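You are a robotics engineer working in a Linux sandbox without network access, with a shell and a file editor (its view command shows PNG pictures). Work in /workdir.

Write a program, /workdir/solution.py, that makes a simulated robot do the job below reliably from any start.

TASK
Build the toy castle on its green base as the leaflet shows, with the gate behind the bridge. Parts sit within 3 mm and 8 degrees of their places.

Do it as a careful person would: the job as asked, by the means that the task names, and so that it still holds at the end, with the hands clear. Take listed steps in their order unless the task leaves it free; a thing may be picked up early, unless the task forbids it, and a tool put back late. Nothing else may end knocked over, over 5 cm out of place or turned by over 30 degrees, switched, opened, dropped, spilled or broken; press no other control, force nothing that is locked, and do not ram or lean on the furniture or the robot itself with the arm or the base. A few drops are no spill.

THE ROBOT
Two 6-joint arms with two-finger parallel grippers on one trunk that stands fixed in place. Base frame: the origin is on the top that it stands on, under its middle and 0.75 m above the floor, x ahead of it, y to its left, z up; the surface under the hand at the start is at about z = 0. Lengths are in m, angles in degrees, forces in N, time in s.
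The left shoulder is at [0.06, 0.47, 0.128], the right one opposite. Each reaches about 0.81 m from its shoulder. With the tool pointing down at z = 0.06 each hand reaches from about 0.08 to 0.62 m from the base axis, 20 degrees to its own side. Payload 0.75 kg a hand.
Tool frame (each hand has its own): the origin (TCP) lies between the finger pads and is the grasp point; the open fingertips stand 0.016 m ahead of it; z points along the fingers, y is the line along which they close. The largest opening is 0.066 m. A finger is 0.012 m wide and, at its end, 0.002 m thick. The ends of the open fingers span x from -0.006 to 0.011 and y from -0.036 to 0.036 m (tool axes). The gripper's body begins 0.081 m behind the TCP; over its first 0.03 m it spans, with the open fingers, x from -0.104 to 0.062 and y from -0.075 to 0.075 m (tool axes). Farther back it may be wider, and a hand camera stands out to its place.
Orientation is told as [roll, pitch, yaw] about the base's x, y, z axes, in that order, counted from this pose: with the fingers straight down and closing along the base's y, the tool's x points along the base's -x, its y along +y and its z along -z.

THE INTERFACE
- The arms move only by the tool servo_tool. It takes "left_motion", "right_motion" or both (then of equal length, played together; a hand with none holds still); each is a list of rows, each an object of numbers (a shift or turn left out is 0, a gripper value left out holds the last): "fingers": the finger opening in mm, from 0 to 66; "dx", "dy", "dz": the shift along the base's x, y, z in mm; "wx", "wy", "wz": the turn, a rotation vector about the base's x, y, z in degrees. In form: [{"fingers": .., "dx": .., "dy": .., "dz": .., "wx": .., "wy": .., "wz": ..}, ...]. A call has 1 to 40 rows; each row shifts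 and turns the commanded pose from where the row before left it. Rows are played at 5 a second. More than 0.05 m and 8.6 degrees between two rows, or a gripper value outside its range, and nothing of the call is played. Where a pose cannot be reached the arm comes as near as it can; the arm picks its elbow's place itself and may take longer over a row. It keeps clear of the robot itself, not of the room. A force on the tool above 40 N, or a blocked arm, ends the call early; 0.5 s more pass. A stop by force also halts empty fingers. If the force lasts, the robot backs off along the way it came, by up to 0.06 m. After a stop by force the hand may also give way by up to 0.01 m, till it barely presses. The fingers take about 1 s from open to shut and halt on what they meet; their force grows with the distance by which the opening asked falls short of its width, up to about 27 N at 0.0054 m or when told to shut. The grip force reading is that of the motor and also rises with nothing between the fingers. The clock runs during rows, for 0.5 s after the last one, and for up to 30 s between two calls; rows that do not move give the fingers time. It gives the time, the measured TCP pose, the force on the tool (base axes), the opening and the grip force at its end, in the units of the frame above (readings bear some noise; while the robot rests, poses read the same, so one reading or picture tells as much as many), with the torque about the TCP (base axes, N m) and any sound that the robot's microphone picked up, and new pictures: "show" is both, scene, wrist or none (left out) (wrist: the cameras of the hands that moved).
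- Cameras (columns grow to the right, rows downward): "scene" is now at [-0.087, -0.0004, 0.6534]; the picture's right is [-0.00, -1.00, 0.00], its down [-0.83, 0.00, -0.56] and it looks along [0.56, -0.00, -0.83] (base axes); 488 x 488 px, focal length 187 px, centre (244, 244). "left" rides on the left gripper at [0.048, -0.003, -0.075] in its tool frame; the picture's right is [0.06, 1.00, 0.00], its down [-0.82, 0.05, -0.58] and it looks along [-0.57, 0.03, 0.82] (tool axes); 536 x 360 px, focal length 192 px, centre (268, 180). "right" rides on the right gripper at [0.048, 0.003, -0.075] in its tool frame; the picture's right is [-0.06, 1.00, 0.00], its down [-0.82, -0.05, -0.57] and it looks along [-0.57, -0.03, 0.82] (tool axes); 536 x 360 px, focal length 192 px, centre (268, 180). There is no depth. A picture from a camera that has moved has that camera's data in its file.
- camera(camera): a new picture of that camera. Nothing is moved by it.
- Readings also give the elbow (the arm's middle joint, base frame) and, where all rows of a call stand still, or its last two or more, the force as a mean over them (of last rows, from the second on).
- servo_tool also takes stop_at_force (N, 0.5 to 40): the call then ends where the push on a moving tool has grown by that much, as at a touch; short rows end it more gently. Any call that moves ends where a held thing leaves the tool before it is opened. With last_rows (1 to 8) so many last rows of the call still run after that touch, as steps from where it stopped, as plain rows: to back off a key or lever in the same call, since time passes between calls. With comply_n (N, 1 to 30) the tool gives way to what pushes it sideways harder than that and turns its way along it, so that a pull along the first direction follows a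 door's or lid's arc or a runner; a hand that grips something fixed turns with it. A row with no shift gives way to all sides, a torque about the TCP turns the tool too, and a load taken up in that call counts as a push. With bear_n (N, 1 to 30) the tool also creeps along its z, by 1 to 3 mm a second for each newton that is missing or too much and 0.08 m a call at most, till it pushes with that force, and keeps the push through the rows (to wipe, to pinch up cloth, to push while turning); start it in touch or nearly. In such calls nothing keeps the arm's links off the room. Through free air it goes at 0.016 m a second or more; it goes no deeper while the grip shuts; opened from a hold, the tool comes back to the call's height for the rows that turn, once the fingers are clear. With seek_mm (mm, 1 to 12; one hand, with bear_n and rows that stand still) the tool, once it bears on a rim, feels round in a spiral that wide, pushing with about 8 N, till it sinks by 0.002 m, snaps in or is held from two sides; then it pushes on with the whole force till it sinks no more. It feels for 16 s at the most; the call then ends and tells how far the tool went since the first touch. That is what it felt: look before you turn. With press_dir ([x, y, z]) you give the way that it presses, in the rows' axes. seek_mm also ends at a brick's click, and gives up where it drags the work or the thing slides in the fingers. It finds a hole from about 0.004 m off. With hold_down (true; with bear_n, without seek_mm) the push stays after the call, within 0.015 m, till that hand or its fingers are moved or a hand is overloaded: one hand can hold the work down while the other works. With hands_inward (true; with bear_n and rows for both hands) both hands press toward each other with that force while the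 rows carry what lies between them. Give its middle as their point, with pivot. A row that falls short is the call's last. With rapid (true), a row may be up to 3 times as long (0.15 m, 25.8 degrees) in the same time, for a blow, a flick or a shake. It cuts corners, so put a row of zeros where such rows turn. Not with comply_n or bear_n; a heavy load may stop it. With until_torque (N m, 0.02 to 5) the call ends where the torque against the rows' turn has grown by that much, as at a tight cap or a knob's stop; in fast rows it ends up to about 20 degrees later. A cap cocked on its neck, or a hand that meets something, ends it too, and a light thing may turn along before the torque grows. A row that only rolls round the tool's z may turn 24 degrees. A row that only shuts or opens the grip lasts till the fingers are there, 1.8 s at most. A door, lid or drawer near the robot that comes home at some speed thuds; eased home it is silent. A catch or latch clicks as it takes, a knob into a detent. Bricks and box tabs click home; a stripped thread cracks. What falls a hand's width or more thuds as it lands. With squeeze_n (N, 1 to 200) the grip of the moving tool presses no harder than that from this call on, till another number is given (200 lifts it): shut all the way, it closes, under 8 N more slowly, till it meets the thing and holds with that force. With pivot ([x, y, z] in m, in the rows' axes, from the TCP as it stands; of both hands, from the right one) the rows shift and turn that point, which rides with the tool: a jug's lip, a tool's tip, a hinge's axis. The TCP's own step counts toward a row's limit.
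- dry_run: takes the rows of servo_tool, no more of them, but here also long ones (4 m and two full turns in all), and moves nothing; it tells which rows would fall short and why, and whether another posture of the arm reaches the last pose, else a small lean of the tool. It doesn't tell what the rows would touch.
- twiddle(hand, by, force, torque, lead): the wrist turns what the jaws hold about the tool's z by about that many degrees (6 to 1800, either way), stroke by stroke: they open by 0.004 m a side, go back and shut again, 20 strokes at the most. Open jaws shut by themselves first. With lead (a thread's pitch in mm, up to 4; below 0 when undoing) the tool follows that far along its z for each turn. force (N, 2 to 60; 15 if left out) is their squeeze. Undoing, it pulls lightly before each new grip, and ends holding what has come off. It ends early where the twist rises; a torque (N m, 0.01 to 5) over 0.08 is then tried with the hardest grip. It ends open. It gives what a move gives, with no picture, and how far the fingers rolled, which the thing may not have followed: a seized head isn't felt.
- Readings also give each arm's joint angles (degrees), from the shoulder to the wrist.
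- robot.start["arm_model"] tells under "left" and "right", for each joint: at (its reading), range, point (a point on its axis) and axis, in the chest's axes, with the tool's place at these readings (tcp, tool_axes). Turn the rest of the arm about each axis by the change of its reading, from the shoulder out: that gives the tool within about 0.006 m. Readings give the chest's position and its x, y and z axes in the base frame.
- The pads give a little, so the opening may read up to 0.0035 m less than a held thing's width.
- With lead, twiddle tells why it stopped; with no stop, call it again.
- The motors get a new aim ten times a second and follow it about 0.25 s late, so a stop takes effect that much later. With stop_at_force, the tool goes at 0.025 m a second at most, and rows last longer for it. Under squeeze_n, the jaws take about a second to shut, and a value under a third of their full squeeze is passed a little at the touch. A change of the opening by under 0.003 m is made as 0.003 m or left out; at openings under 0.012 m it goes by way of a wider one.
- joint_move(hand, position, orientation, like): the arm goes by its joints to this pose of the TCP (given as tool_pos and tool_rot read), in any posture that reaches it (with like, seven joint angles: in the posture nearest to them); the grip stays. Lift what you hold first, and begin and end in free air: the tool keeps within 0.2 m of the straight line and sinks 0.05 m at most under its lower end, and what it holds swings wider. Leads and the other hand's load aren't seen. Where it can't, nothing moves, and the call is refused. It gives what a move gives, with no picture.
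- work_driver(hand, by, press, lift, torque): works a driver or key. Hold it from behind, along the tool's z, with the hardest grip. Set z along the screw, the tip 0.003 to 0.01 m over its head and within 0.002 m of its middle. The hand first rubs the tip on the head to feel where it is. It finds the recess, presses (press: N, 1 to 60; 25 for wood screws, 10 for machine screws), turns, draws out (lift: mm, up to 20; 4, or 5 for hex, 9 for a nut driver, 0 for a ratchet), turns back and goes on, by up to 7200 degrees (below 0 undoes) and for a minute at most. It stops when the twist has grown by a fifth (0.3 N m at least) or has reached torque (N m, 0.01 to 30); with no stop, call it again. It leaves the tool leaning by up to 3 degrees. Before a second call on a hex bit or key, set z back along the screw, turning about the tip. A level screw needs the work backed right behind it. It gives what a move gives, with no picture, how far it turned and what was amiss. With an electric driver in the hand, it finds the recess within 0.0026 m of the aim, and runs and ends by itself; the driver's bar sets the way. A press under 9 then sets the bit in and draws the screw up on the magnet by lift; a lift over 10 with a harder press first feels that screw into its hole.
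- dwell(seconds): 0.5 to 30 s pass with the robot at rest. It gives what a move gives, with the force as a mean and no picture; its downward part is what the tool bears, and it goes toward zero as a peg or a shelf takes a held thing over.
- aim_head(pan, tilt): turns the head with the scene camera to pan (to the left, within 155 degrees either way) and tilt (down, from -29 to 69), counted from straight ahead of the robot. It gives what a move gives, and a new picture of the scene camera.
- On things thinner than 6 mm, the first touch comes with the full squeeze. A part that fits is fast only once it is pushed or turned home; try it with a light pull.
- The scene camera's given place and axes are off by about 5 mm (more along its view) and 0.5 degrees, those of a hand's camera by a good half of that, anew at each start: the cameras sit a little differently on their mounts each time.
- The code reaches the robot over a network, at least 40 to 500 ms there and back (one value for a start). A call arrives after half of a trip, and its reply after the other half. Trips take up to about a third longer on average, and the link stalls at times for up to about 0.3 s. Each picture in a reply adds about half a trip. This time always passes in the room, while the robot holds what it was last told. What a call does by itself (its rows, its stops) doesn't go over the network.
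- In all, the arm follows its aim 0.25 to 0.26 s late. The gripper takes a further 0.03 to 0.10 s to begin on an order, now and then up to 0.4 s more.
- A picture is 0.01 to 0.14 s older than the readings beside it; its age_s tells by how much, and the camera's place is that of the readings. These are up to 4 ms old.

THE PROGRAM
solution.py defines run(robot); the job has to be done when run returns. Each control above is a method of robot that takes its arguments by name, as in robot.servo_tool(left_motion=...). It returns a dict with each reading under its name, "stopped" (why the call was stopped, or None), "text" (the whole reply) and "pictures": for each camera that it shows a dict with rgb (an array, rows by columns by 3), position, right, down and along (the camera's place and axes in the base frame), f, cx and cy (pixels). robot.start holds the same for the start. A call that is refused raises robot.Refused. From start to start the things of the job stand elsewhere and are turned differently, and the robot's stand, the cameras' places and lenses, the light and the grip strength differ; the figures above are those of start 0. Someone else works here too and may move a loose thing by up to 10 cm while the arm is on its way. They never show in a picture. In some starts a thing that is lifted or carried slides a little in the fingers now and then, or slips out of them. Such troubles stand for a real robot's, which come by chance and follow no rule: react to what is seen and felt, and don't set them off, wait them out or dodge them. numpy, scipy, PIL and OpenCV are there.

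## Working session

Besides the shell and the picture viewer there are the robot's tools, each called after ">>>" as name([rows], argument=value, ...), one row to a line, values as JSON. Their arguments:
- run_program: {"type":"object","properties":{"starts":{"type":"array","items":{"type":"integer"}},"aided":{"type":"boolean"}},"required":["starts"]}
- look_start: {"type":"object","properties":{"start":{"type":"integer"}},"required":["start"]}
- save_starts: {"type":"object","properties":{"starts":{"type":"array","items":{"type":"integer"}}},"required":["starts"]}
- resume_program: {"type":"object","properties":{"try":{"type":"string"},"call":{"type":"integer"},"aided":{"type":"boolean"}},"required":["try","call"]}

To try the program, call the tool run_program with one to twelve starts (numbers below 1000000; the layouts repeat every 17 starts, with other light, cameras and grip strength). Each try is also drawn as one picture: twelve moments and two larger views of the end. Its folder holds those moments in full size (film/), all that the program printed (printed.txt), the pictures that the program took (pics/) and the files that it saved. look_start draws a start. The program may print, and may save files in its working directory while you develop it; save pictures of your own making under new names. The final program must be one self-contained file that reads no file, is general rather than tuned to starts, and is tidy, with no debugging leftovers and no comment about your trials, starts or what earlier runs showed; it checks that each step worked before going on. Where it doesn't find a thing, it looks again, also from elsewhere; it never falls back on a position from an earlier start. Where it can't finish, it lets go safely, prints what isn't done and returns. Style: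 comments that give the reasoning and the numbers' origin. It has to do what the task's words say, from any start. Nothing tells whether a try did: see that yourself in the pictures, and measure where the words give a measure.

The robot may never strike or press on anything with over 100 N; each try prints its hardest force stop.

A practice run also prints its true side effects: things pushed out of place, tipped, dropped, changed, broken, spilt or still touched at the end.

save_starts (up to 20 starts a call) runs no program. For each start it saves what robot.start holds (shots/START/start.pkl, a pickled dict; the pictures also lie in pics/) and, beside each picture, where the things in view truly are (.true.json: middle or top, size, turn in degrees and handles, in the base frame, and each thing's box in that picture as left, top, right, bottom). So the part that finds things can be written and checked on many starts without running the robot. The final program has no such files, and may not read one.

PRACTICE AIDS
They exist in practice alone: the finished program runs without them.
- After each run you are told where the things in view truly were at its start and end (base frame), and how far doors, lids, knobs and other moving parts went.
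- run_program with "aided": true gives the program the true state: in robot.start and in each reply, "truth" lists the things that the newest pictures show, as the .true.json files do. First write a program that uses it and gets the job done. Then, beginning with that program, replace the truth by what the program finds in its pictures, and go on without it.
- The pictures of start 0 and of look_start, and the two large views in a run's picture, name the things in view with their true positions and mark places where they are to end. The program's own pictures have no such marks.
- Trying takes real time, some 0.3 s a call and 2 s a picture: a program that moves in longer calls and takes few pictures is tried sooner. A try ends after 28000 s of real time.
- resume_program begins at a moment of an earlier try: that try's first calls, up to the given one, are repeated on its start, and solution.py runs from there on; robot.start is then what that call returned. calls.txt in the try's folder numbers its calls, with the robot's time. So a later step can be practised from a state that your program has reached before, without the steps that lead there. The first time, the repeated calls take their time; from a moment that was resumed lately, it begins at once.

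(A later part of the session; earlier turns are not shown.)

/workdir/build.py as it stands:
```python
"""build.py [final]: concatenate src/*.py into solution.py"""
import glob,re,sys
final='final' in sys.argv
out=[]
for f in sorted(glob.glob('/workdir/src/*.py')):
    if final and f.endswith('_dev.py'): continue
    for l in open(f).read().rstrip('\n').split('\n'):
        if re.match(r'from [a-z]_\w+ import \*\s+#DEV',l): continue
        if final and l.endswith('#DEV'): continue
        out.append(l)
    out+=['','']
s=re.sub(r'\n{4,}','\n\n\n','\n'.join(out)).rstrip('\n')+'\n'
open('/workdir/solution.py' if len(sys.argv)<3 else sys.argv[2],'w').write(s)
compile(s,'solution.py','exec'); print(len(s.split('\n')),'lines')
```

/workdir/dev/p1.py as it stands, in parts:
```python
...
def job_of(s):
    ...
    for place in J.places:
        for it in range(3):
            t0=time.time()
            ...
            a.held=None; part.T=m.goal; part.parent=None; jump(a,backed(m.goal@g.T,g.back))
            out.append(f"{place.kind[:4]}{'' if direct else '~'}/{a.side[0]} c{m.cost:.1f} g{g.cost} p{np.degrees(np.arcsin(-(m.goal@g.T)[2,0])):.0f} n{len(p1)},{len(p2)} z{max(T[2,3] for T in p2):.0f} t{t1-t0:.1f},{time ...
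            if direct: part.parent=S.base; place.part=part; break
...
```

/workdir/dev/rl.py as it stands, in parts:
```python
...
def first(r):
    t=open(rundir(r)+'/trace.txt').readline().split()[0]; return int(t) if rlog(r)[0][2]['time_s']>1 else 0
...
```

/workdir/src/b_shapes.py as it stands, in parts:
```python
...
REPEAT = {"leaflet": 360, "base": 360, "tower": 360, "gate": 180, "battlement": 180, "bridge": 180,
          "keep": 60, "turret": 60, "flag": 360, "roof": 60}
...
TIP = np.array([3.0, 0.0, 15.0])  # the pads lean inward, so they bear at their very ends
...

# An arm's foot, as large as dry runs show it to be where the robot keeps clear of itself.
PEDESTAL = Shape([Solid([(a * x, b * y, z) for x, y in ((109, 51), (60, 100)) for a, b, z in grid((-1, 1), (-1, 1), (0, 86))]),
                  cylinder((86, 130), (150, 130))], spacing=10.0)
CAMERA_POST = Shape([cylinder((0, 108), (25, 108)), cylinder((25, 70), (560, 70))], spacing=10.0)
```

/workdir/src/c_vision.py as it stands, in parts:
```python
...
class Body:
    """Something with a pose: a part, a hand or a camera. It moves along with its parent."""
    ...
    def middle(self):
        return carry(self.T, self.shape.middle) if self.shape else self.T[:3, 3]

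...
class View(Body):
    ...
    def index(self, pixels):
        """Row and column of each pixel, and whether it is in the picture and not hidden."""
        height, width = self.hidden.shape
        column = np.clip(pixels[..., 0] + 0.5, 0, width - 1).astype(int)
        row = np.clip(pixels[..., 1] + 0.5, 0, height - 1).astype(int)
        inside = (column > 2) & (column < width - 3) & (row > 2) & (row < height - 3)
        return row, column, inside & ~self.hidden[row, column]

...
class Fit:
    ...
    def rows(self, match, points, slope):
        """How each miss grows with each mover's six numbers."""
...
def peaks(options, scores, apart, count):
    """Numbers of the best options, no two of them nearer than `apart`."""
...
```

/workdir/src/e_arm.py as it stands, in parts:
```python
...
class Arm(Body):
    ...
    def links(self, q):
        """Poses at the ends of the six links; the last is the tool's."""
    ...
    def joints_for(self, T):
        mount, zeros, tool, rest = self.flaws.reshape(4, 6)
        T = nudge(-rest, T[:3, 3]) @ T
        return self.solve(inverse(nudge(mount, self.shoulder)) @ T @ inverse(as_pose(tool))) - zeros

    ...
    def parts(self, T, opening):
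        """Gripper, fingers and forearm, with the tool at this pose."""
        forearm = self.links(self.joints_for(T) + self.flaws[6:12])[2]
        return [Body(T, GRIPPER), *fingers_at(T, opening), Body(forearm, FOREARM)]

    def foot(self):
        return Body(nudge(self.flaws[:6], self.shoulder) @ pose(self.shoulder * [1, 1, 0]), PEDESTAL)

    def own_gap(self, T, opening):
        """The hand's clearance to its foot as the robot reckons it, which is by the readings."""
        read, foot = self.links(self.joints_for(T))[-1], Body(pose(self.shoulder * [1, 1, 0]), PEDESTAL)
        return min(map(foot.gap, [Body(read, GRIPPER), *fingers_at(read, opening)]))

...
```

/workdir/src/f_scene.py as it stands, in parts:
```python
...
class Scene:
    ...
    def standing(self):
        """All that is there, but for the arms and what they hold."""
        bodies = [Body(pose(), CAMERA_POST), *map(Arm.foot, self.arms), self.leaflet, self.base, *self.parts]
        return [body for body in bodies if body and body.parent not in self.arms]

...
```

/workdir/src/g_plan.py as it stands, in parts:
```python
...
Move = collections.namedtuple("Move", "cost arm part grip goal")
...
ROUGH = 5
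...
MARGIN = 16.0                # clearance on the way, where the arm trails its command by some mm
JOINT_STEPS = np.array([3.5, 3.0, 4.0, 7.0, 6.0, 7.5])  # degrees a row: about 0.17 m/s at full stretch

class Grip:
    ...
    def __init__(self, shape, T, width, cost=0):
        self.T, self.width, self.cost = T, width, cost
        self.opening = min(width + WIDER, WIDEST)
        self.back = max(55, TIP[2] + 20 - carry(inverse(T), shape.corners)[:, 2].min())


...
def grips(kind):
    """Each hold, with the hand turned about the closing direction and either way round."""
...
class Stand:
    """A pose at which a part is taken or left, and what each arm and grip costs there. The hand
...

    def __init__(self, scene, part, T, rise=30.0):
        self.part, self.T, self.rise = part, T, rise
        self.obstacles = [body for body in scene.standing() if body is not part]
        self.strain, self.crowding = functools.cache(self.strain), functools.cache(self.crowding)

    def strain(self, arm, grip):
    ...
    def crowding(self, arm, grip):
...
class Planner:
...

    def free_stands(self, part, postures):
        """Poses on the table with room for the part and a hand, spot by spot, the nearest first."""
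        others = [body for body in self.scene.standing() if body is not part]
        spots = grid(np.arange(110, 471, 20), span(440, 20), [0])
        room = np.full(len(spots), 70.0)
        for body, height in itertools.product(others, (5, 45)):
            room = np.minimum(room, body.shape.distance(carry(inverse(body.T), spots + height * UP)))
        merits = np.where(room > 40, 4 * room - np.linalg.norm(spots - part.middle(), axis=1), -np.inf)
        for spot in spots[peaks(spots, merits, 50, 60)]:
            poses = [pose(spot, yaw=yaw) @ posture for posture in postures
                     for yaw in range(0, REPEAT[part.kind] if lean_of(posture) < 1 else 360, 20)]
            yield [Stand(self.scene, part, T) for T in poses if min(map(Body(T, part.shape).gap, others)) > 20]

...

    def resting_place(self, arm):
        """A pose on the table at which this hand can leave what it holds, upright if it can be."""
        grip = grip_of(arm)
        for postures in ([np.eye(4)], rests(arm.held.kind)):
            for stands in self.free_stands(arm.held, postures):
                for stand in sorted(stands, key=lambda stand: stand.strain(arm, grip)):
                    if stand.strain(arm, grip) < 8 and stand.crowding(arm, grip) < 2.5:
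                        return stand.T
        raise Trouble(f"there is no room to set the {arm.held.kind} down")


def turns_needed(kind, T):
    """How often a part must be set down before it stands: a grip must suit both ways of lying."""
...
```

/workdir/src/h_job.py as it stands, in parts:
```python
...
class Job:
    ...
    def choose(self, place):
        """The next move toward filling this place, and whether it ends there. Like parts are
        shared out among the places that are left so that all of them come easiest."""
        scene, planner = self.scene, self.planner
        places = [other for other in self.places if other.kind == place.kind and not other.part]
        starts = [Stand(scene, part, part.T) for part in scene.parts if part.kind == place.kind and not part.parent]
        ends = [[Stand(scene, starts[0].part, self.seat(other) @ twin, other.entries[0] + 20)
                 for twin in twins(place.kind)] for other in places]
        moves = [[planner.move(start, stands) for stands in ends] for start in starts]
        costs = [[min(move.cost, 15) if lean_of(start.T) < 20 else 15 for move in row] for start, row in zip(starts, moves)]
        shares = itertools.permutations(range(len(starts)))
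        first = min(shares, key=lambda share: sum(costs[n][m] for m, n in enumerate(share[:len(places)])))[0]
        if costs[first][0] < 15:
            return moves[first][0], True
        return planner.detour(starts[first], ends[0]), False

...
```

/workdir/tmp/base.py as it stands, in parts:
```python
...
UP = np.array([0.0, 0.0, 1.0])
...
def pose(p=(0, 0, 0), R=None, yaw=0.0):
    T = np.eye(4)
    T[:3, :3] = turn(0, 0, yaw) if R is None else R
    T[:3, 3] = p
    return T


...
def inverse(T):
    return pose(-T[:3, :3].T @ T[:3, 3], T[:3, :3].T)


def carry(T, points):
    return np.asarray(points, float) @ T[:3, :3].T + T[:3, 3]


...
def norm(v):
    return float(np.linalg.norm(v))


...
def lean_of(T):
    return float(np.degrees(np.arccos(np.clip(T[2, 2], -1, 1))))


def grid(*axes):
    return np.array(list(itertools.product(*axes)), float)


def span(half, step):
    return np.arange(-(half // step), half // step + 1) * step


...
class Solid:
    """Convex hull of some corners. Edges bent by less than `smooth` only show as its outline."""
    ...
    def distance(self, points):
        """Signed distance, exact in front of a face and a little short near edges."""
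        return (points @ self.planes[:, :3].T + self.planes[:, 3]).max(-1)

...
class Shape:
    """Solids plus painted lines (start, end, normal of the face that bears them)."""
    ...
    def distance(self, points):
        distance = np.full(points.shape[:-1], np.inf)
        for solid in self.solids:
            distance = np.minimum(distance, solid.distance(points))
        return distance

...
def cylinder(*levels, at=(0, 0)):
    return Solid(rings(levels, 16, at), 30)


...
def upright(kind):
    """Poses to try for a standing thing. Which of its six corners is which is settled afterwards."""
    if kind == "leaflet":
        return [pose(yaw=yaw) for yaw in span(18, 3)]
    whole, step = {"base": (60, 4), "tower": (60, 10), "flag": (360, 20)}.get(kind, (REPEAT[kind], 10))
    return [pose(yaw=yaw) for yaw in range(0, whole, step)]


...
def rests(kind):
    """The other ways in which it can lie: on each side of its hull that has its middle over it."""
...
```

```bash
cd /workdir && cat > dev/p2.py <<'E'
from p1 import *
for s in map(int,sys.argv[1:]):
    J=job_of(s); S=J.scene; a=S.arms[1]
    part=min((p for p in S.parts if p.kind=='battlement'),key=lambda p:norm(p.T[:2,3]-a.shoulder[:2]))
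    st=Stand(S,part,part.T); rows=[]
    for g in grips('battlement'):
        c=st.strain(a,g)
        if c<8:
            T=part.T@g.T; own=a.own_gap(T,g.opening); tr=min(map(a.foot().gap,a.parts(T,g.opening)))
            rows.append((-min(own,tr),own,tr,c,g.cost,np.degrees(np.arcsin(-T[2,:2])).round(),carry(g.T,TIP).round(),st.crowding(a,g)))
    print(s,part.T[:3,3],(a.links(a.joints_for(T))[-1]-T)[:3,3])
    for r in sorted(rows,key=lambda r:r[0])[:4]: print('   %.1f %.1f c%.1f g%d'%r[1:5],*r[5:])
E
python dev/p2.py 9 26 43 60 77 3 20 37 16 33
```

```text
9 [ 195. -433.    0.] [-4.49 -6.78 12.25]
   9.2 9.8 c2.2 g5 [ 36. -16.] [ 0.  0. 43.] inf
   8.9 9.2 c2.9 g5 [ 43. -16.] [ 0.  0. 43.] inf
   7.9 11.2 c1.6 g5 [ 29. -16.] [ 0.  0. 43.] inf
   7.6 9.1 c5.1 g5 [-43.  16.] [ 0.  0. 43.] inf
26 [ 195. -433.    0.] [14.38 11.96 -1.87]
   18.3 16.5 c7.8 g5 [-60.  -0.] [-30.   0.  30.] inf
   16.2 13.9 c7.2 g5 [60. -0.] [-30.   0.  30.] inf
   14.9 12.9 c1.1 g5 [ 22. -16.] [ 0.  0. 43.] inf
   13.7 12.9 c1.6 g5 [ 29. -16.] [ 0.  0. 43.] inf
43 [ 195. -433.    0.] [ 6.64 -1.99 -1.31]
   6.4 7.4 c1.2 g5 [ 22. -16.] [ 0.  0. 43.] inf
   6.5 6.4 c0.9 g5 [ 14. -16.] [ 0.  0. 43.] inf
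   6.9 5.9 c7.8 g5 [-60.  -0.] [-30.   0.  30.] inf
   7.3 5.5 c7.4 g5 [60. -0.] [-30.   0.  30.] inf
60 [ 195. -433.    0.] [ 9.71  3.3  -2.28]
   13.0 10.4 c7.8 g5 [-60.  -0.] [-30.   0.  30.] inf
   11.4 10.0 c1.2 g5 [ 22. -16.] [ 0.  0. 43.] inf
   9.7 10.0 c1.6 g5 [ 29. -16.] [ 0.  0. 43.] inf
   11.1 9.7 c7.2 g5 [60. -0.] [-30.   0.  30.] inf
77 [ 195. -433.    0.] [-8.98 -1.59 -8.29]
   5.8 6.0 c1.7 g5 [ 29. -16.] [ 0.  0. 43.] inf
   5.3 6.0 c2.2 g5 [ 36. -16.] [ 0.  0. 43.] inf
   4.4 6.6 c1.3 g5 [ 22. -16.] [ 0.  0. 43.] inf
   3.8 6.0 c3.1 g5 [-29.  16.] [ 0.  0. 43.] inf
3 [ 200. -432.    0.] [13.87 12.38  3.63]
   3.2 5.0 c0.9 g5 [ 14. -16.] [ 0.  0. 43.] 2.3713659134853433
   3.2 4.6 c1.6 g5 [-14.  16.] [ 0.  0. 43.] 2.3721813192274337
   4.6 2.8 c0.8 g5 [  7. -16.] [ 0.  0. 43.] inf
   4.0 2.4 c1.2 g5 [-7. 16.] [ 0.  0. 43.] inf
20 [ 200. -432.    0.] [ 5.78 -5.   -2.47]
   13.8 13.6 c7.7 g5 [-60.  -0.] [30.  0. 30.] inf
   11.1 13.6 c7.7 g5 [60. -0.] [30.  0. 30.] 0.1748430920073166
   11.1 14.5 c3.0 g5 [-29.  16.] [ 0.  0. 43.] 0.17712990569735726
   10.9 13.1 c7.6 g5 [-56.  16.] [ 0.  0. 43.] inf
37 [ 200. -432.    0.] [ 7.23 -1.59 11.8 ]
   7.8 11.1 c7.8 g5 [-60.  -0.] [30.  0. 30.] inf
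   7.2 10.5 c6.0 g5 [53. -0.] [30.  0. 30.] 0.9360528766355782
   6.8 10.7 c6.2 g5 [-53.  -0.] [30.  0. 30.] inf
   4.9 9.1 c4.8 g5 [-45.  -0.] [30.  0. 30.] 1.6850032440524225
16 [ 203. -461.    0.] [-2.63 -5.77 -3.2 ]
   25.0 25.0 c3.5 g5 [-38.  -0.] [30.  0. 30.] 0
   25.0 25.0 c4.7 g5 [-45.  -0.] [30.  0. 30.] 0
   25.0 25.0 c6.2 g5 [-53.  -0.] [30.  0. 30.] inf
   25.0 25.0 c7.8 g5 [-60.  -0.] [30.  0. 30.] inf
33 [ 203. -461.    0.] [0.8  1.27 1.68]
   25.0 25.0 c4.7 g5 [-45.  -0.] [30.  0. 30.] 0
   25.0 25.0 c6.2 g5 [-53.  -0.] [30.  0. 30.] inf
   25.0 25.0 c7.9 g5 [-60.  -0.] [30.  0. 30.] inf
   25.0 25.0 c7.6 g5 [60. -0.] [30.  0. 30.] 0
```

```bash
cd /workdir && cat >> dev/p2.py <<'E'
    print([(p.kind,p.T[:2,3].round().tolist()) for p in S.parts if norm(p.T[:2,3]-part.T[:2,3])<200])
    for g in grips('battlement'):
        if st.strain(a,g)<4 and g.cost and min(a.own_gap(part.T@g.T,g.opening),9)>0:
            T=part.T@g.T; B=a.parts(T,g.opening)
            o=min(st.obstacles,key=lambda o:min(map(o.gap,B)) if o.shape is not PEDESTAL else 99)
            print(np.degrees(np.arcsin(-T[2,:2])).round(),carry(g.T,TIP).round(),'own %.1f'%a.own_gap(T,g.opening),getattr(o,'kind',''),np.round(list(map(o.gap,B))))
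E
python dev/p2.py 9 | tail -n +6
```

```text
[('roof', [323.0, -332.0]), ('roof', [298.0, -451.0]), ('battlement', [153.0, -287.0]), ('battlement', [195.0, -433.0])]
[-14.  16.] [ 0.  0. 43.] own 0.5 roof [-0. 22. 25. 25.]
[-22.  16.] [ 0.  0. 43.] own 2.7 roof [-1. 22. 25. 25.]
[-29.  16.] [ 0.  0. 43.] own 5.0 roof [-1. 22. 25. 25.]
[ 50. -16.] [ 0.  0. 43.] own 7.9 roof [ 7. 25. 22. 25.]
[ 43. -16.] [ 0.  0. 43.] own 8.9 roof [ 2. 25. 22. 25.]
[ 36. -16.] [ 0.  0. 43.] own 9.2 roof [-1. 25. 22. 25.]
[ 29. -16.] [ 0.  0. 43.] own 7.9 roof [-1. 25. 22. 25.]
[ 22. -16.] [ 0.  0. 43.] own 5.3 roof [-1. 25. 22. 25.]
[ 14. -16.] [ 0.  0. 43.] own 2.9 roof [-0. 25. 22. 25.]
[  7. -16.] [ 0.  0. 43.] own 0.8 roof [ 5. 25. 23. 25.]
[-37.  -0.] [30.  0. 30.] own 0.9  [25. 25. 25. 25.]
[37. -0.] [30.  0. 30.] own 0.8  [25. 25. 25. 25.]
[30. -0.] [30.  0. 30.] own 2.4 roof [22. 25. 25. 25.]
[22. -0.] [30.  0. 30.] own 0.3 roof [20. 25. 25. 25.]
```

```bash
cd /workdir && python - <<'E'
def sub(f,a,b,n=1):
    s=open(f).read(); assert s.count(a)>=1,(f,a); open(f,'w').write(s.replace(a,b) if n==0 else s.replace(a,b,n))
sub('src/b_shapes.py','''# An arm's foot, as large as dry runs show it to be where the robot keeps clear of itself.
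PEDESTAL = Shape([Solid([(a * x, b * y, z) for x, y in ((109, 51), (60, 100)) for a, b, z in grid((-1, 1), (-1, 1), (0, 86))]),
                  cylinder((86, 130), (150, 130))], spacing=10.0)
''','''# An arm's foot. Dry runs tell its size: the robot keeps its hands some 3 mm clear of this.
PEDESTAL = Shape([Solid(np.vstack([grid((-x, x), (-y, y), (0, 83)) for x, y in ((106, 50), (59, 97))])),
                  cylinder((83, 126), (150, 126))], spacing=10.0)
''')
sub('src/g_plan.py','''    def __init__(self, scene, part, T, rise=30.0):
        self.part, self.T, self.rise = part, T, rise
        self.obstacles = [body for body in scene.standing() if body is not part]
''','''    def __init__(self, scene, part, T, rise=30.0, without=()):
        self.part, self.T, self.rise = part, T, rise
        self.obstacles = [body for body in scene.standing() if body is not part and body not in without]
''')
s=open('src/g_plan.py').read()
a=s.index('    def free_stands'); b=s.index('    def resting_place')
s=s[:a]+'''    def free_stands(self, part, postures, shun=None):
        """Poses on the table with room for the part and a hand, spot by spot, the nearest first."""
        others = [body for body in self.scene.standing() if body is not part]
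        spots = grid(np.arange(110, 471, 20), span(440, 20), [0])
        if shun:
            spots = spots[np.linalg.norm(spots - shun.middle(), axis=1) > NEIGHBOURHOOD]
        room = np.full(len(spots), 70.0)
        for body, height in itertools.product(others, (5, 45)):
            room = np.minimum(room, body.shape.distance(carry(inverse(body.T), spots + height * UP)))
        merits = np.where(room > 40, 4 * room - np.linalg.norm(spots - part.middle(), axis=1), -np.inf)
        for spot in spots[peaks(spots, merits, 50, 60)]:
            poses = [pose(spot, yaw=yaw) @ posture for posture in postures
                     for yaw in range(0, REPEAT[part.kind] if lean_of(posture) < 1 else 360, 20)]
            yield [Stand(self.scene, part, T) for T in poses if min(map(Body(T, part.shape).gap, others)) > 20]

    def detour(self, start, ends=(), shun=None):
        """Where no one move will do: set the part down so that one will, or nearer to upright."""
        part, needed = start.part, turns_needed(start.part.kind, start.T)
        postures = [np.eye(4)] if needed < 2 else [T for T in rests(part.kind) if turns_needed(part.kind, T) < 2]
        best, finds, least = Move(np.inf, None, part, None, None), 0, self.hardship(start)
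        for stands in self.free_stands(part, postures, shun) if least < np.inf else ():
            for stand in stands:
                move = self.move(start, [stand], rough=True)
                if move.cost < best.cost and ends and not needed:
                    move = move._replace(cost=move.cost + self.move(stand, ends).cost)
                best = min(best, move, key=lambda move: move.cost)
            finds += best.cost < np.inf
            if best.cost < least + 2 + finds:  # the longer the search, the less choosy
                break
        return best

    def hardship(self, stand):
        """What the easiest way to take a part costs."""
        move = self.move(stand, [stand], rough=True)
        return move.cost - (stand.strain(move.arm, move.grip) + stand.crowding(move.arm, move.grip) if move.arm else 0)

    def make_room(self, start):
        """For a part that its neighbours hem in: a move that takes the worst of them away."""
        scene, part, hardship = self.scene, start.part, self.hardship(start)

        def gain(others):
            return min(hardship, 30) - min(self.hardship(Stand(scene, part, part.T, without=others)), 30)

        distances = {other: norm(other.middle() - part.middle()) for other in scene.parts if not other.parent}
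        near = [other for other, distance in distances.items() if 0 < distance < NEIGHBOURHOOD]
        if hardship > ROUGH + 3 and gain(near) > 3:
            for other in sorted(near, key=lambda other: distances[other] / 100 - gain([other])):
                move = self.detour(Stand(scene, other, other.T), shun=part)
                if move.cost < np.inf:
                    return move
        return None

'''+s[b:]
s=s.replace('''JOINT_STEPS =''','''NEIGHBOURHOOD = 180.0        # a part this near to another may be in the way of the hand that takes that
JOINT_STEPS =''')
open('src/g_plan.py','w').write(s)
sub('src/h_job.py','return planner.detour(starts[first], ends[0]), False','return planner.make_room(starts[first]) or planner.detour(starts[first], ends[0]), False')
sub('dev/p1.py','''out.append(f"{place.kind[:4]}''','''out.append(f"{part.kind[:4]}''')
sub('dev/p1.py','for it in range(3)','for it in range(4)')
E
(time python dev/p1.py 9 26 43 60 77 3 20 > tmp/pa.txt 2>&1) 2>&1 | grep real & (python dev/p1.py 1 18 37 8 25 14 31 > tmp/pb.txt 2>&1); wait; cat tmp/pa.txt tmp/pb.txt | cut -c1-330
```

```text
real	2m11.343s
START 9 batt~/r c11.0 g5 p22 n28,44 z210 t7.0,0.3
START 26 batt~/r c11.1 g5 p7 n18,17 z86 t7.1,0.1 | batt/l c4.4 g0 p30 n24,21 z154 t0.0,0.2 | roof~/r c0.8 g0 p15 n20,28 z187 t5.2,0.1
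START 43 batt~/r c10.3 g5 p-0 n18,21 z116 t6.9,0.2
START 60 batt~/r c9.5 g5 p-0 n18,22 z107 t7.1,0.2
START 77 roof~/r c0.5 g0 p15 n15,8 z86 t1.4,0.1 | batt~/r c11.1 g5 p14 n26,40 z158 t7.7,0.2
START 3 batt~/r c12.7 g5 p-7 n18,27 z132 t6.9,0.2 | batt/l c4.1 g0 p30 n24,18 z152 t0.0,0.2
START 20 batt~/r c11.0 g5 p-7 n19,28 z182 t8.1,0.2
START 1 batt~/r c5.2 g0 p15 n21,38 z136 t6.3,0.2
START 18 batt~/r c6.2 g0 p7 n22,35 z106 t6.7,0.1
START 37 batt~/r c10.8 g5 p-0 n18,25 z182 t6.6,0.2
START 8 batt~/r c5.2 g0 p15 n20,27 z101 t7.2,0.1 | brid/r c3.6 g0 p22 n27,41 z230 t0.2,0.3
START 25 batt~/r c7.7 g0 p22 n18,27 z146 t7.1,0.2 | batt/l c3.9 g0 p30 n24,20 z163 t0.0,0.3
START 14 batt~/r c4.2 g0 p22 n26,41 z161 t8.7,0.3 | turr/l c3.9 g0 p38 n18,36 z235 t1.4,0.2 | roof~/r c0.9 g0 p15 n13,19 z183 t5.8,0.1 | roof~/r c2.4 g0 p15 n15,27 z183 t6.0,0.2
START 31 towe/l c3.7 g0 p22 n21,21 z165 t0.0,0.2 | batt~/r c5.5 g0 p-15 n21,26 z159 t7.3,0.2 | turr/l c3.7 g0 p38 n18,33 z235 t1.4,0.2
```

```bash
cd /workdir && python build.py
```

```text
1973 lines
```

>>> run_program(starts=[1,3,9,8], aided=true)

```text
start 1: the program ran to its end; ended at 325 s after 175 calls; force stops 0; side effects: none; picture: runs/015_start1/film.png
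truly, at the start (base frame, m): castle base middle [0.333, 0.0, 0.013], turned -90.0 degrees; grey tower middle [0.194, 0.204, 0.035], turned -106.0 degrees; cream turret middle [0.348, 0.205, 0.035], turned -110.0 degrees; brown roof middle [0.31, -0.217, 0.05], turned -66.0 degrees; grey tower middle [0.215, 0.3, 0.035], turned 36.0 degrees; cream turret middle [0.346, 0.325, 0.035], turned -92.0 degrees; brown roof middle [0.323, -0.332, 0.05], turned -60.0 degrees; grey tower middle [0.26, 0.408, 0.035], turned 176.0 degrees; cream turret middle [0.467, 0.43, 0.035], turned -111.0 degrees; brown roof middle [0.448, -0.309, 0.05], turned -72.0 degrees; beige gate middle [0.218, -0.185, 0.029], turned -76.0 degrees; grey battlement middle [0.157, -0.271, 0.029], turned -72.0 degrees; grey battlement middle [0.205, -0.428, 0.029], turned -74.0 degrees; white keep middle [0.433, 0.207, 0.07], turned -87.0 degrees; red flag middle [0.45, 0.271, 0.035], turned -70.0 degrees; brown bridge middle [0.409, -0.213, 0.009], turned -110.0 degrees
truly, at the end (base frame, m): castle base middle [0.333, 0.0, 0.013], turned -90.0 degrees; grey tower middle [0.263, 0.221, 0.026], turned -24.0 degrees; cream turret middle [0.348, 0.205, 0.035], turned -110.0 degrees; brown roof middle [0.31, -0.217, 0.05], turned -66.0 degrees; grey tower middle [0.414, 0.0, 0.047], turned 150.0 degrees; cream turret middle [0.346, 0.325, 0.035], turned -92.0 degrees; brown roof middle [0.323, -0.332, 0.05], turned -60.0 degrees; grey tower middle [0.293, -0.07, 0.047], turned 30.0 degrees; cream turret middle [0.467, 0.43, 0.035], turned -111.0 degrees; brown roof middle [0.448, -0.309, 0.05], turned -72.0 degrees; beige gate middle [0.218, -0.185, 0.029], turned -76.0 degrees; grey battlement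 middle [0.157, -0.271, 0.029], turned -72.0 degrees; grey battlement middle [0.205, -0.428, 0.029], turned -74.0 degrees; white keep middle [0.433, 0.207, 0.07], turned -87.0 degrees; red flag middle [0.45, 0.271, 0.035], turned -70.0 degrees; brown bridge middle [0.409, -0.213, 0.009], turned -110.0 degrees
Trouble: stopped in row 8 (left hand): the held thing left the tool; the commanded pose is now the measured one.
Trouble: no way is found to take a tower.
Trouble: no way is found to take a tower.
Trouble: no way is found to take a tower.
Trouble: no way is found to take a tower.
Trouble: no way is found to take a tower.
Trouble: no way is found to take a tower.
Not done: tower, gate, battlement, battlement, keep, bridge, turret, turret, turret, flag, roof, roof, roof

start 3: the program ran to its end; ended at 1103 s after 725 calls; force stops 0; side effects: none; picture: runs/015_start3/film.png
truly, at the start (base frame, m): castle base middle [0.321, 0.009, 0.013], turned -93.0 degrees; grey tower middle [0.12, 0.095, 0.035], turned -56.0 degrees; cream turret middle [0.244, 0.23, 0.035], turned -64.0 degrees; brown roof middle [0.316, -0.211, 0.05], turned -60.0 degrees; grey tower middle [0.138, 0.308, 0.035], turned 34.0 degrees; cream turret middle [0.337, 0.263, 0.035], turned -89.0 degrees; brown roof middle [0.307, -0.332, 0.05], turned -64.0 degrees; grey tower middle [0.25, 0.373, 0.035], turned 127.0 degrees; cream turret middle [0.378, 0.391, 0.035], turned -103.0 degrees; brown roof middle [0.427, -0.467, 0.05], turned -76.0 degrees; beige gate middle [0.144, -0.103, 0.029], turned -66.0 degrees; grey battlement middle [0.146, -0.233, 0.029], turned -96.0 degrees; grey battlement middle [0.2, -0.432, 0.029], turned -67.0 degrees; white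 keep middle [0.427, 0.209, 0.07], turned -85.0 degrees; red flag middle [0.496, 0.203, 0.035], turned -77.0 degrees; brown bridge middle [0.429, -0.197, 0.009], turned -92.0 degrees
truly, at the end (base frame, m): castle base middle [0.321, 0.009, 0.013], turned -93.0 degrees; grey tower middle [0.402, 0.004, 0.047], turned 147.0 degrees; cream turret middle [0.406, 0.003, 0.109], turned 147.0 degrees; brown roof middle [0.406, 0.003, 0.169], turned -124.0 degrees; grey tower middle [0.285, 0.081, 0.047], turned -93.0 degrees; cream turret middle [0.274, -0.062, 0.109], turned -153.0 degrees; brown roof middle [0.273, -0.062, 0.169], turned -124.0 degrees; grey tower middle [0.277, -0.059, 0.047], turned 27.0 degrees; cream turret middle [0.283, 0.084, 0.109], turned 27.0 degrees; brown roof middle [0.283, 0.084, 0.169], turned 56.0 degrees; beige gate middle [0.279, 0.011, 0.041], turned -94.0 degrees; grey battlement middle [0.34, -0.029, 0.041], turned -153.0 degrees; grey battlement middle [0.345, 0.043, 0.041], turned -34.0 degrees; white keep middle [0.321, 0.009, 0.082], turned -153.0 degrees; red flag middle [0.32, 0.0, 0.175], turned -92.0 degrees; brown bridge middle [0.24, 0.014, 0.021], turned -94.0 degrees
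Trouble: the battlement is not in the fingers as it was.
Trouble: the fingers have not shut on the roof as they should.
Trouble: the fingers have not shut on the roof as they should.
Trouble: the fingers have not shut on the roof as they should.
The castle is built.

start 9: the program ran to its end; ended at 998 s after 695 calls; force stops 0; side effects: none; picture: runs/015_start9/film.png
truly, at the start (base frame, m): castle base middle [0.319, 0.014, 0.013], turned -92.0 degrees; grey tower middle [0.255, 0.225, 0.035], turned -98.0 degrees; cream turret middle [0.339, 0.217, 0.035], turned -91.0 degrees; brown roof middle [0.331, -0.221, 0.05], turned -72.0 degrees; grey tower middle [0.125, 0.278, 0.035], turned 3.0 degrees; cream turret middle [0.351, 0.305, 0.035], turned -77.0 degrees; brown roof middle [0.323, -0.332, 0.05], turned -60.0 degrees; grey tower middle [0.234, 0.387, 0.035], turned 151.0 degrees; cream turret middle [0.472, 0.398, 0.035], turned -95.0 degrees; brown roof middle [0.298, -0.451, 0.05], turned -66.0 degrees; beige gate middle [0.185, -0.178, 0.029], turned -93.0 degrees; grey battlement middle [0.153, -0.287, 0.029], turned -58.0 degrees; grey battlement middle [0.195, -0.433, 0.029], turned -77.0 degrees; white keep middle [0.432, 0.217, 0.07], turned -88.0 degrees; red flag middle [0.519, 0.265, 0.035], turned -96.0 degrees; brown bridge middle [0.431, -0.184, 0.009], turned -96.0 degrees
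truly, at the end (base frame, m): castle base middle [0.319, 0.014, 0.013], turned -92.0 degrees; grey tower middle [0.28, 0.085, 0.047], turned -92.0 degrees; cream turret middle [0.273, -0.058, 0.109], turned -151.0 degrees; brown roof middle [0.279, 0.089, 0.169], turned -123.0 degrees; grey tower middle [0.399, 0.01, 0.047], turned 147.0 degrees; cream turret middle [0.402, 0.01, 0.109], turned -93.0 degrees; brown roof middle [0.274, -0.058, 0.169], turned -123.0 degrees; grey tower middle [0.275, -0.055, 0.047], turned 29.0 degrees; cream turret middle [0.279, 0.088, 0.109], turned 87.0 degrees; brown roof middle [0.403, 0.009, 0.169], turned -123.0 degrees; beige gate middle [0.276, 0.015, 0.041], turned -93.0 degrees; grey battlement middle [0.338, -0.024, 0.041], turned 27.0 degrees; grey battlement middle [0.341, 0.05, 0.041], turned -32.0 degrees; white keep middle [0.318, 0.013, 0.082], turned -152.0 degrees; red flag middle [0.318, 0.004, 0.175], turned -92.0 degrees; brown bridge middle [0.238, 0.017, 0.021], turned -92.0 degrees
Trouble: the fingers have not shut on the roof as they should.
Trouble: stopped in row 6 (right hand): the held thing left the tool; the commanded pose is now the measured one.
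Trouble: the roof is not in the fingers as it was.
Trouble: the roof is not in the fingers as it was.
Trouble: the roof is not in the fingers as it was.
The castle is built.

start 8: the program ran to its end; ended at 947 s after 618 calls; force stops 0; side effects: none; picture: runs/015_start8/film.png
truly, at the start (base frame, m): castle base middle [0.311, 0.013, 0.013], turned -88.0 degrees; grey tower middle [0.22, 0.221, 0.035], turned -74.0 degrees; cream turret middle [0.319, 0.22, 0.035], turned -76.0 degrees; brown roof middle [0.344, -0.209, 0.05], turned -64.0 degrees; grey tower middle [0.203, 0.315, 0.035], turned 21.0 degrees; cream turret middle [0.324, 0.32, 0.035], turned -109.0 degrees; brown roof middle [0.334, -0.326, 0.05], turned -82.0 degrees; grey tower middle [0.216, 0.447, 0.035], turned 140.0 degrees; cream turret middle [0.437, 0.419, 0.035], turned -105.0 degrees; brown roof middle [0.359, -0.473, 0.05], turned -56.0 degrees; beige gate middle [0.145, -0.135, 0.029], turned -115.0 degrees; grey battlement middle [0.151, -0.275, 0.029], turned -90.0 degrees; grey battlement middle [0.202, -0.442, 0.029], turned -105.0 degrees; white keep middle [0.425, 0.217, 0.07], turned -81.0 degrees; red flag middle [0.43, 0.286, 0.035], turned -79.0 degrees; brown bridge middle [0.438, -0.175, 0.009], turned -90.0 degrees
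truly, at the end (base frame, m): castle base middle [0.311, 0.013, 0.013], turned -88.0 degrees; grey tower middle [0.269, 0.082, 0.047], turned -89.0 degrees; cream turret middle [0.396, 0.015, 0.109], turned 92.0 degrees; brown roof middle [0.396, 0.014, 0.169], turned -119.0 degrees; grey tower middle [0.273, -0.058, 0.047], turned 32.0 degrees; cream turret middle [0.267, 0.085, 0.109], turned -89.0 degrees; brown roof middle [0.267, 0.085, 0.169], turned -118.0 degrees; grey tower middle [0.393, 0.015, 0.047], turned 152.0 degrees; cream turret middle [0.272, -0.061, 0.109], turned 152.0 degrees; brown roof middle [0.272, -0.061, 0.169], turned -59.0 degrees; beige gate middle [0.27, 0.013, 0.041], turned -88.0 degrees; grey battlement middle [0.335, -0.023, 0.041], turned -148.0 degrees; grey battlement middle [0.332, 0.049, 0.041], turned -29.0 degrees; white keep middle [0.312, 0.012, 0.082], turned -88.0 degrees; red flag middle [0.311, 0.004, 0.175], turned -93.0 degrees; brown bridge middle [0.232, 0.01, 0.021], turned -88.0 degrees
The castle is built.
```

```bash
cd /workdir; sed -n '/MOVE/,$p' runs/015_start1/trace.txt | awk 'c>=3||(/MOVE/&&++c>=3)' | cut -c1-220 | head -40; grep -n "MOVE\|TROUBLE\|barred\|closed\|FORGET\|found" runs/015_start3/trace.txt | cut -c1-170 | tail -n +26
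```

```text
 130  247.3 MOVE tower left direct cost 0.6 from [200.83 207.9   -0.  ] to [298.09  75.54  11.94] pitch [15.05 -0.02] grip cost 0
 136  259.8  look left moved [-0.27 -0.25 -0.24 -0.01 -0.12  0.02] base:0.76/540(8.6 1.0 0.0 | 0.3) keep:0.76/165 towe:0.76/155 turr:0.89/398 towe:0.82/729 turr:0.99/83
 136  259.8   tint 0.8157600911458334
 138  263.0  look left moved [-0.07  0.24  0.49 -0.04  0.03 -0.07] base:0.82/551(8.5 0.8 0.0 | 0.3) towe:0.77/195 towe:0.59/78 turr:0.90/231 gate:0.72/86 towe:0.85/925
 138  263.0   tint 0.772900390625
 138  263.0  grasp error [ 0.12 -0.3  -0.22 -0.06 -0.29 -0.41] (7.3 0.3 -0.0 | 0.1)
 139  266.1  closed 51.2 52.1 18.4
 144  275.9 TROUBLE stopped in row 8 (left hand): the held thing left the tool; the commanded pose is now the measured one
 146  278.6   FORGET tower [276.32 104.1   89.05]
 151  285.6 base [340.52   0.94   0.02] 0.1627349212288922 (7.5 0.9 0.0 | 0.2)
 155  293.6  look left moved [-0.29  1.02 -0.27 -0.07 -0.06 -0.17] base:0.82/533(7.8 0.2 0.0 | 0.1) keep:0.74/94 towe:0.79/112 towe:0.73/115 turr:0.83/236 turr:0.86/309 flag:0.77/176
 155  293.6   found tower [252.81 191.29  26.25] -24 lean 90 185 (-6.4 -29.8 42.2 | -30.1)
 155  293.6 TROUBLE no way is found to take a tower
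 161  308.3 base [340.65   0.84   0.02] 0.04440520677631163 (7.6 0.8 0.0 | 0.0)
 161  308.3 TROUBLE no way is found to take a tower
 164  311.6 base [340.57   0.89   0.02] 0.09258184643246813 (7.6 0.9 0.0 | 0.1)
 164  311.6 TROUBLE no way is found to take a tower
 167  314.9 base [340.59   0.93   0.02] 0.10028164846393564 (7.6 0.9 0.0 | 0.1)
 167  314.9 TROUBLE no way is found to take a tower
 170  318.1 base [340.62   0.91   0.02] 0.11117740978562082 (7.6 0.9 0.0 | 0.1)
 170  318.1 TROUBLE no way is found to take a tower
 173  321.2 base [340.56   0.9    0.02] 0.10835863867108957 (7.6 0.9 0.0 | 0.1)
 173  321.2 TROUBLE no way is found to take a tower
 175  324.5 END cpu 28.548183022
179: 242  391.4 MOVE battlement right detour cost 8.9 from [ 210.25 -439.53   -0.  ] to [ 150. -180.    0.] pitch [  7.21 -16.  ] grip cost 5
187: 252  407.8  closed 11.1 11.8 18.2
190: 258  418.3 TROUBLE the battlement is not in the fingers as it was
201: 280  449.4 MOVE battlement right detour cost 2.4 from [ 152.69 -177.45   -0.01] to [ 150. -180.    0.] pitch [ 7.5 -0. ] grip cost 0
208: 289  467.2  closed 11.1 11.8 18.9
218: 309  495.0 MOVE battlement left direct cost 2.2 from [ 149.69 -180.53   -0.  ] to [354.76  43.31  11.97] pitch [22.5 -0. ] grip cost 0
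225: 318  511.6  closed 11.1 11.8 17.7
248: 344  549.4 MOVE keep left direct cost 0.2 from [436.62 207.67  -0.01] to [330.41   7.93  12.03] pitch [15.05  0.11] grip cost 0
254: 354  563.5  closed 33.300000000000004 34.2 17.9
266: 378  595.5 MOVE bridge right direct cost 3.2 from [ 440.61 -199.82   -0.02] to [250.55  11.65  12.12] pitch [22.43  0.1 ] grip cost 0
273: 387  608.9  closed 42.9 43.6 19.4
284: 407  640.5 MOVE turret left direct cost 2.1 from [251.93 227.75   0.  ] to [414.9    1.87  73.72] pitch [30.11  0.02] grip cost 0
291: 417  656.0  closed 51.1 52.2 18.3
304: 437  685.5 MOVE turret left direct cost 1.4 from [344.29 260.7   -0.  ] to [284.25 -65.21  74.01] pitch [22.42  0.09] grip cost 0
310: 446  701.1  closed 51.1 52.2 18.0
324: 467  730.7 MOVE turret left direct cost 0.7 from [384.97 389.59   0.  ] to [290.62  81.88  73.75] pitch [15.13  0.01] grip cost 0
332: 478  747.6  closed 51.1 52.2 18.6
346: 498  782.7 MOVE flag left direct cost 1.9 from [501.82 209.88   0.  ] to [330.02   6.55 139.94] pitch [15.08  0.1 ] grip cost 0
356: 511  801.5  closed 14.1 14.5 17.5
368: 531  829.2 MOVE roof right direct cost 2.1 from [ 439.97 -473.62   -0.  ] to [291.19  82.84 118.75] pitch [22.37 -0.01] grip cost 0
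374: 540  843.3  closed 45.1 42.2 18.6
375: 543  847.3 TROUBLE the fingers have not shut on the roof as they should
377: 553  859.3 MOVE roof right direct cost 2.2 from [ 319.02 -336.38   -0.01] to [291.63  81.91 118.75] pitch [22.37 -0.  ] grip cost 0
383: 562  873.2  closed 45.1 42.2 19.1
384: 565  877.2 TROUBLE the fingers have not shut on the roof as they should
386: 575  888.9 MOVE roof right direct cost 2.2 from [ 318.92 -336.22   -0.01] to [291.75  81.99 118.74] pitch [22.37 -0.  ] grip cost 0
392: 584  901.7  closed 44.8 42.2 19.3
393: 587  905.7 TROUBLE the fingers have not shut on the roof as they should
395: 597  916.6 MOVE roof right direct cost 2.2 from [ 441.46 -475.25   -0.  ] to [291.77  81.99 118.74] pitch [22.37  0.  ] grip cost 0
402: 607  930.7  closed 44.0 42.2 19.6
415: 628  960.0 MOVE roof right direct cost 1.4 from [ 326.48 -214.09   -0.01] to [414.93   0.82 118.74] pitch [22.37 -0.  ] grip cost 0
421: 637  974.6  closed 44.4 42.2 18.2
437: 660 1005.5 MOVE roof right direct cost 0.2 from [ 318.9  -336.32   -0.01] to [283.45 -65.4  119.03] pitch [14.87 -0.  ] grip cost 0
445: 670 1020.9  closed 44.0 42.2 19.1
```

```bash
cd /workdir && grep -n "MOVE\|TROUBLE\|barred\|closed\|FORGET\|found" runs/015_start9/trace.txt | cut -c1-170 | tail -n +26
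```

```text
152: 226  351.9 MOVE battlement right detour cost 10.4 from [ 193.   -432.91   -0.  ] to [ 150. -180.    0.] pitch [ 7.21 16.  ] grip cost 5
160: 236  366.6  closed 11.700000000000001 11.8 18.8
170: 257  395.8 MOVE battlement left direct cost 3.4 from [ 152.18 -181.95    0.  ] to [343.91  51.57  11.96] pitch [22.5 -0. ] grip cost 0
179: 268  414.9  closed 10.9 11.8 18.8
208: 301  461.0 MOVE keep left direct cost 0.2 from [433.4  219.18  -0.01] to [319.42  16.21  11.99] pitch [15.01  0.03] grip cost 0
215: 312  476.3  closed 33.099999999999994 34.2 17.2
226: 335  506.5 MOVE bridge right direct cost 3.1 from [ 432.34 -183.37   -0.01] to [239.85  19.91  12.02] pitch [22.48  0.02] grip cost 0
234: 344  519.3  closed 43.3 43.6 19.1
248: 368  555.2 MOVE turret left direct cost 1.8 from [354.6  308.24  -0.  ] to [405.68  12.87  73.76] pitch [22.54  0.  ] grip cost 0
258: 381  574.1  closed 51.1 52.2 18.8
277: 406  606.5 MOVE turret left direct cost 1.4 from [341.93 220.42   0.  ] to [274.12 -54.88  73.84] pitch [22.48  0.03] grip cost 0
285: 417  624.3  closed 51.1 52.2 18.8
298: 435  648.2 MOVE turret left direct cost 0.7 from [475.6  400.85   0.  ] to [280.64  91.91  73.74] pitch [15.05 -0.01] grip cost 0
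306: 446  665.4  closed 51.1 52.2 18.5
319: 467  697.0 MOVE flag left direct cost 1.9 from [522.25 275.95   0.  ] to [320.31  16.79 139.89] pitch [15.04  0.04] grip cost 0
325: 476  708.8  closed 14.0 14.5 17.8
343: 504  746.1 MOVE roof right direct cost 2.3 from [ 323.56 -330.63   -0.  ] to [281.93  92.21 118.75] pitch [22.45  0.01] grip cost 0
349: 513  759.4  closed 44.900000000000006 42.2 18.4
350: 516  763.6 TROUBLE the fingers have not shut on the roof as they should
352: 526  775.0 MOVE roof right direct cost 2.3 from [ 331.42 -218.1    -0.01] to [280.68  91.61 118.75] pitch [22.45  0.01] grip cost 0
358: 535  788.2  closed 44.1 42.2 20.0
370: 554  813.6 MOVE roof right direct cost 1.7 from [ 297.62 -451.67   -0.  ] to [404.3   13.63 118.77] pitch [22.45  0.01] grip cost 0
376: 563  828.9  closed 43.7 42.2 17.3
391: 585  857.9 MOVE roof right direct cost 0.2 from [ 323.24 -330.61   -0.  ] to [273.67 -55.27 118.87] pitch [22.45  0.01] grip cost 0
399: 596  873.8  closed 51.9 50.3 18.6
400: 597  875.9 TROUBLE stopped in row 6 (right hand): the held thing left the tool; the commanded pose is now the measured one
403: 602  880.4 TROUBLE the roof is not in the fingers as it was
406: 607  885.3 TROUBLE the roof is not in the fingers as it was
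409: 612  890.3 TROUBLE the roof is not in the fingers as it was
428: 640  922.6 MOVE roof right direct cost 0.2 from [ 332.19 -340.99   -0.01] to [273.95 -56.23 118.87] pitch [14.95  0.01] grip cost 0
437: 652  940.2  closed 42.5 42.2 18.1
```

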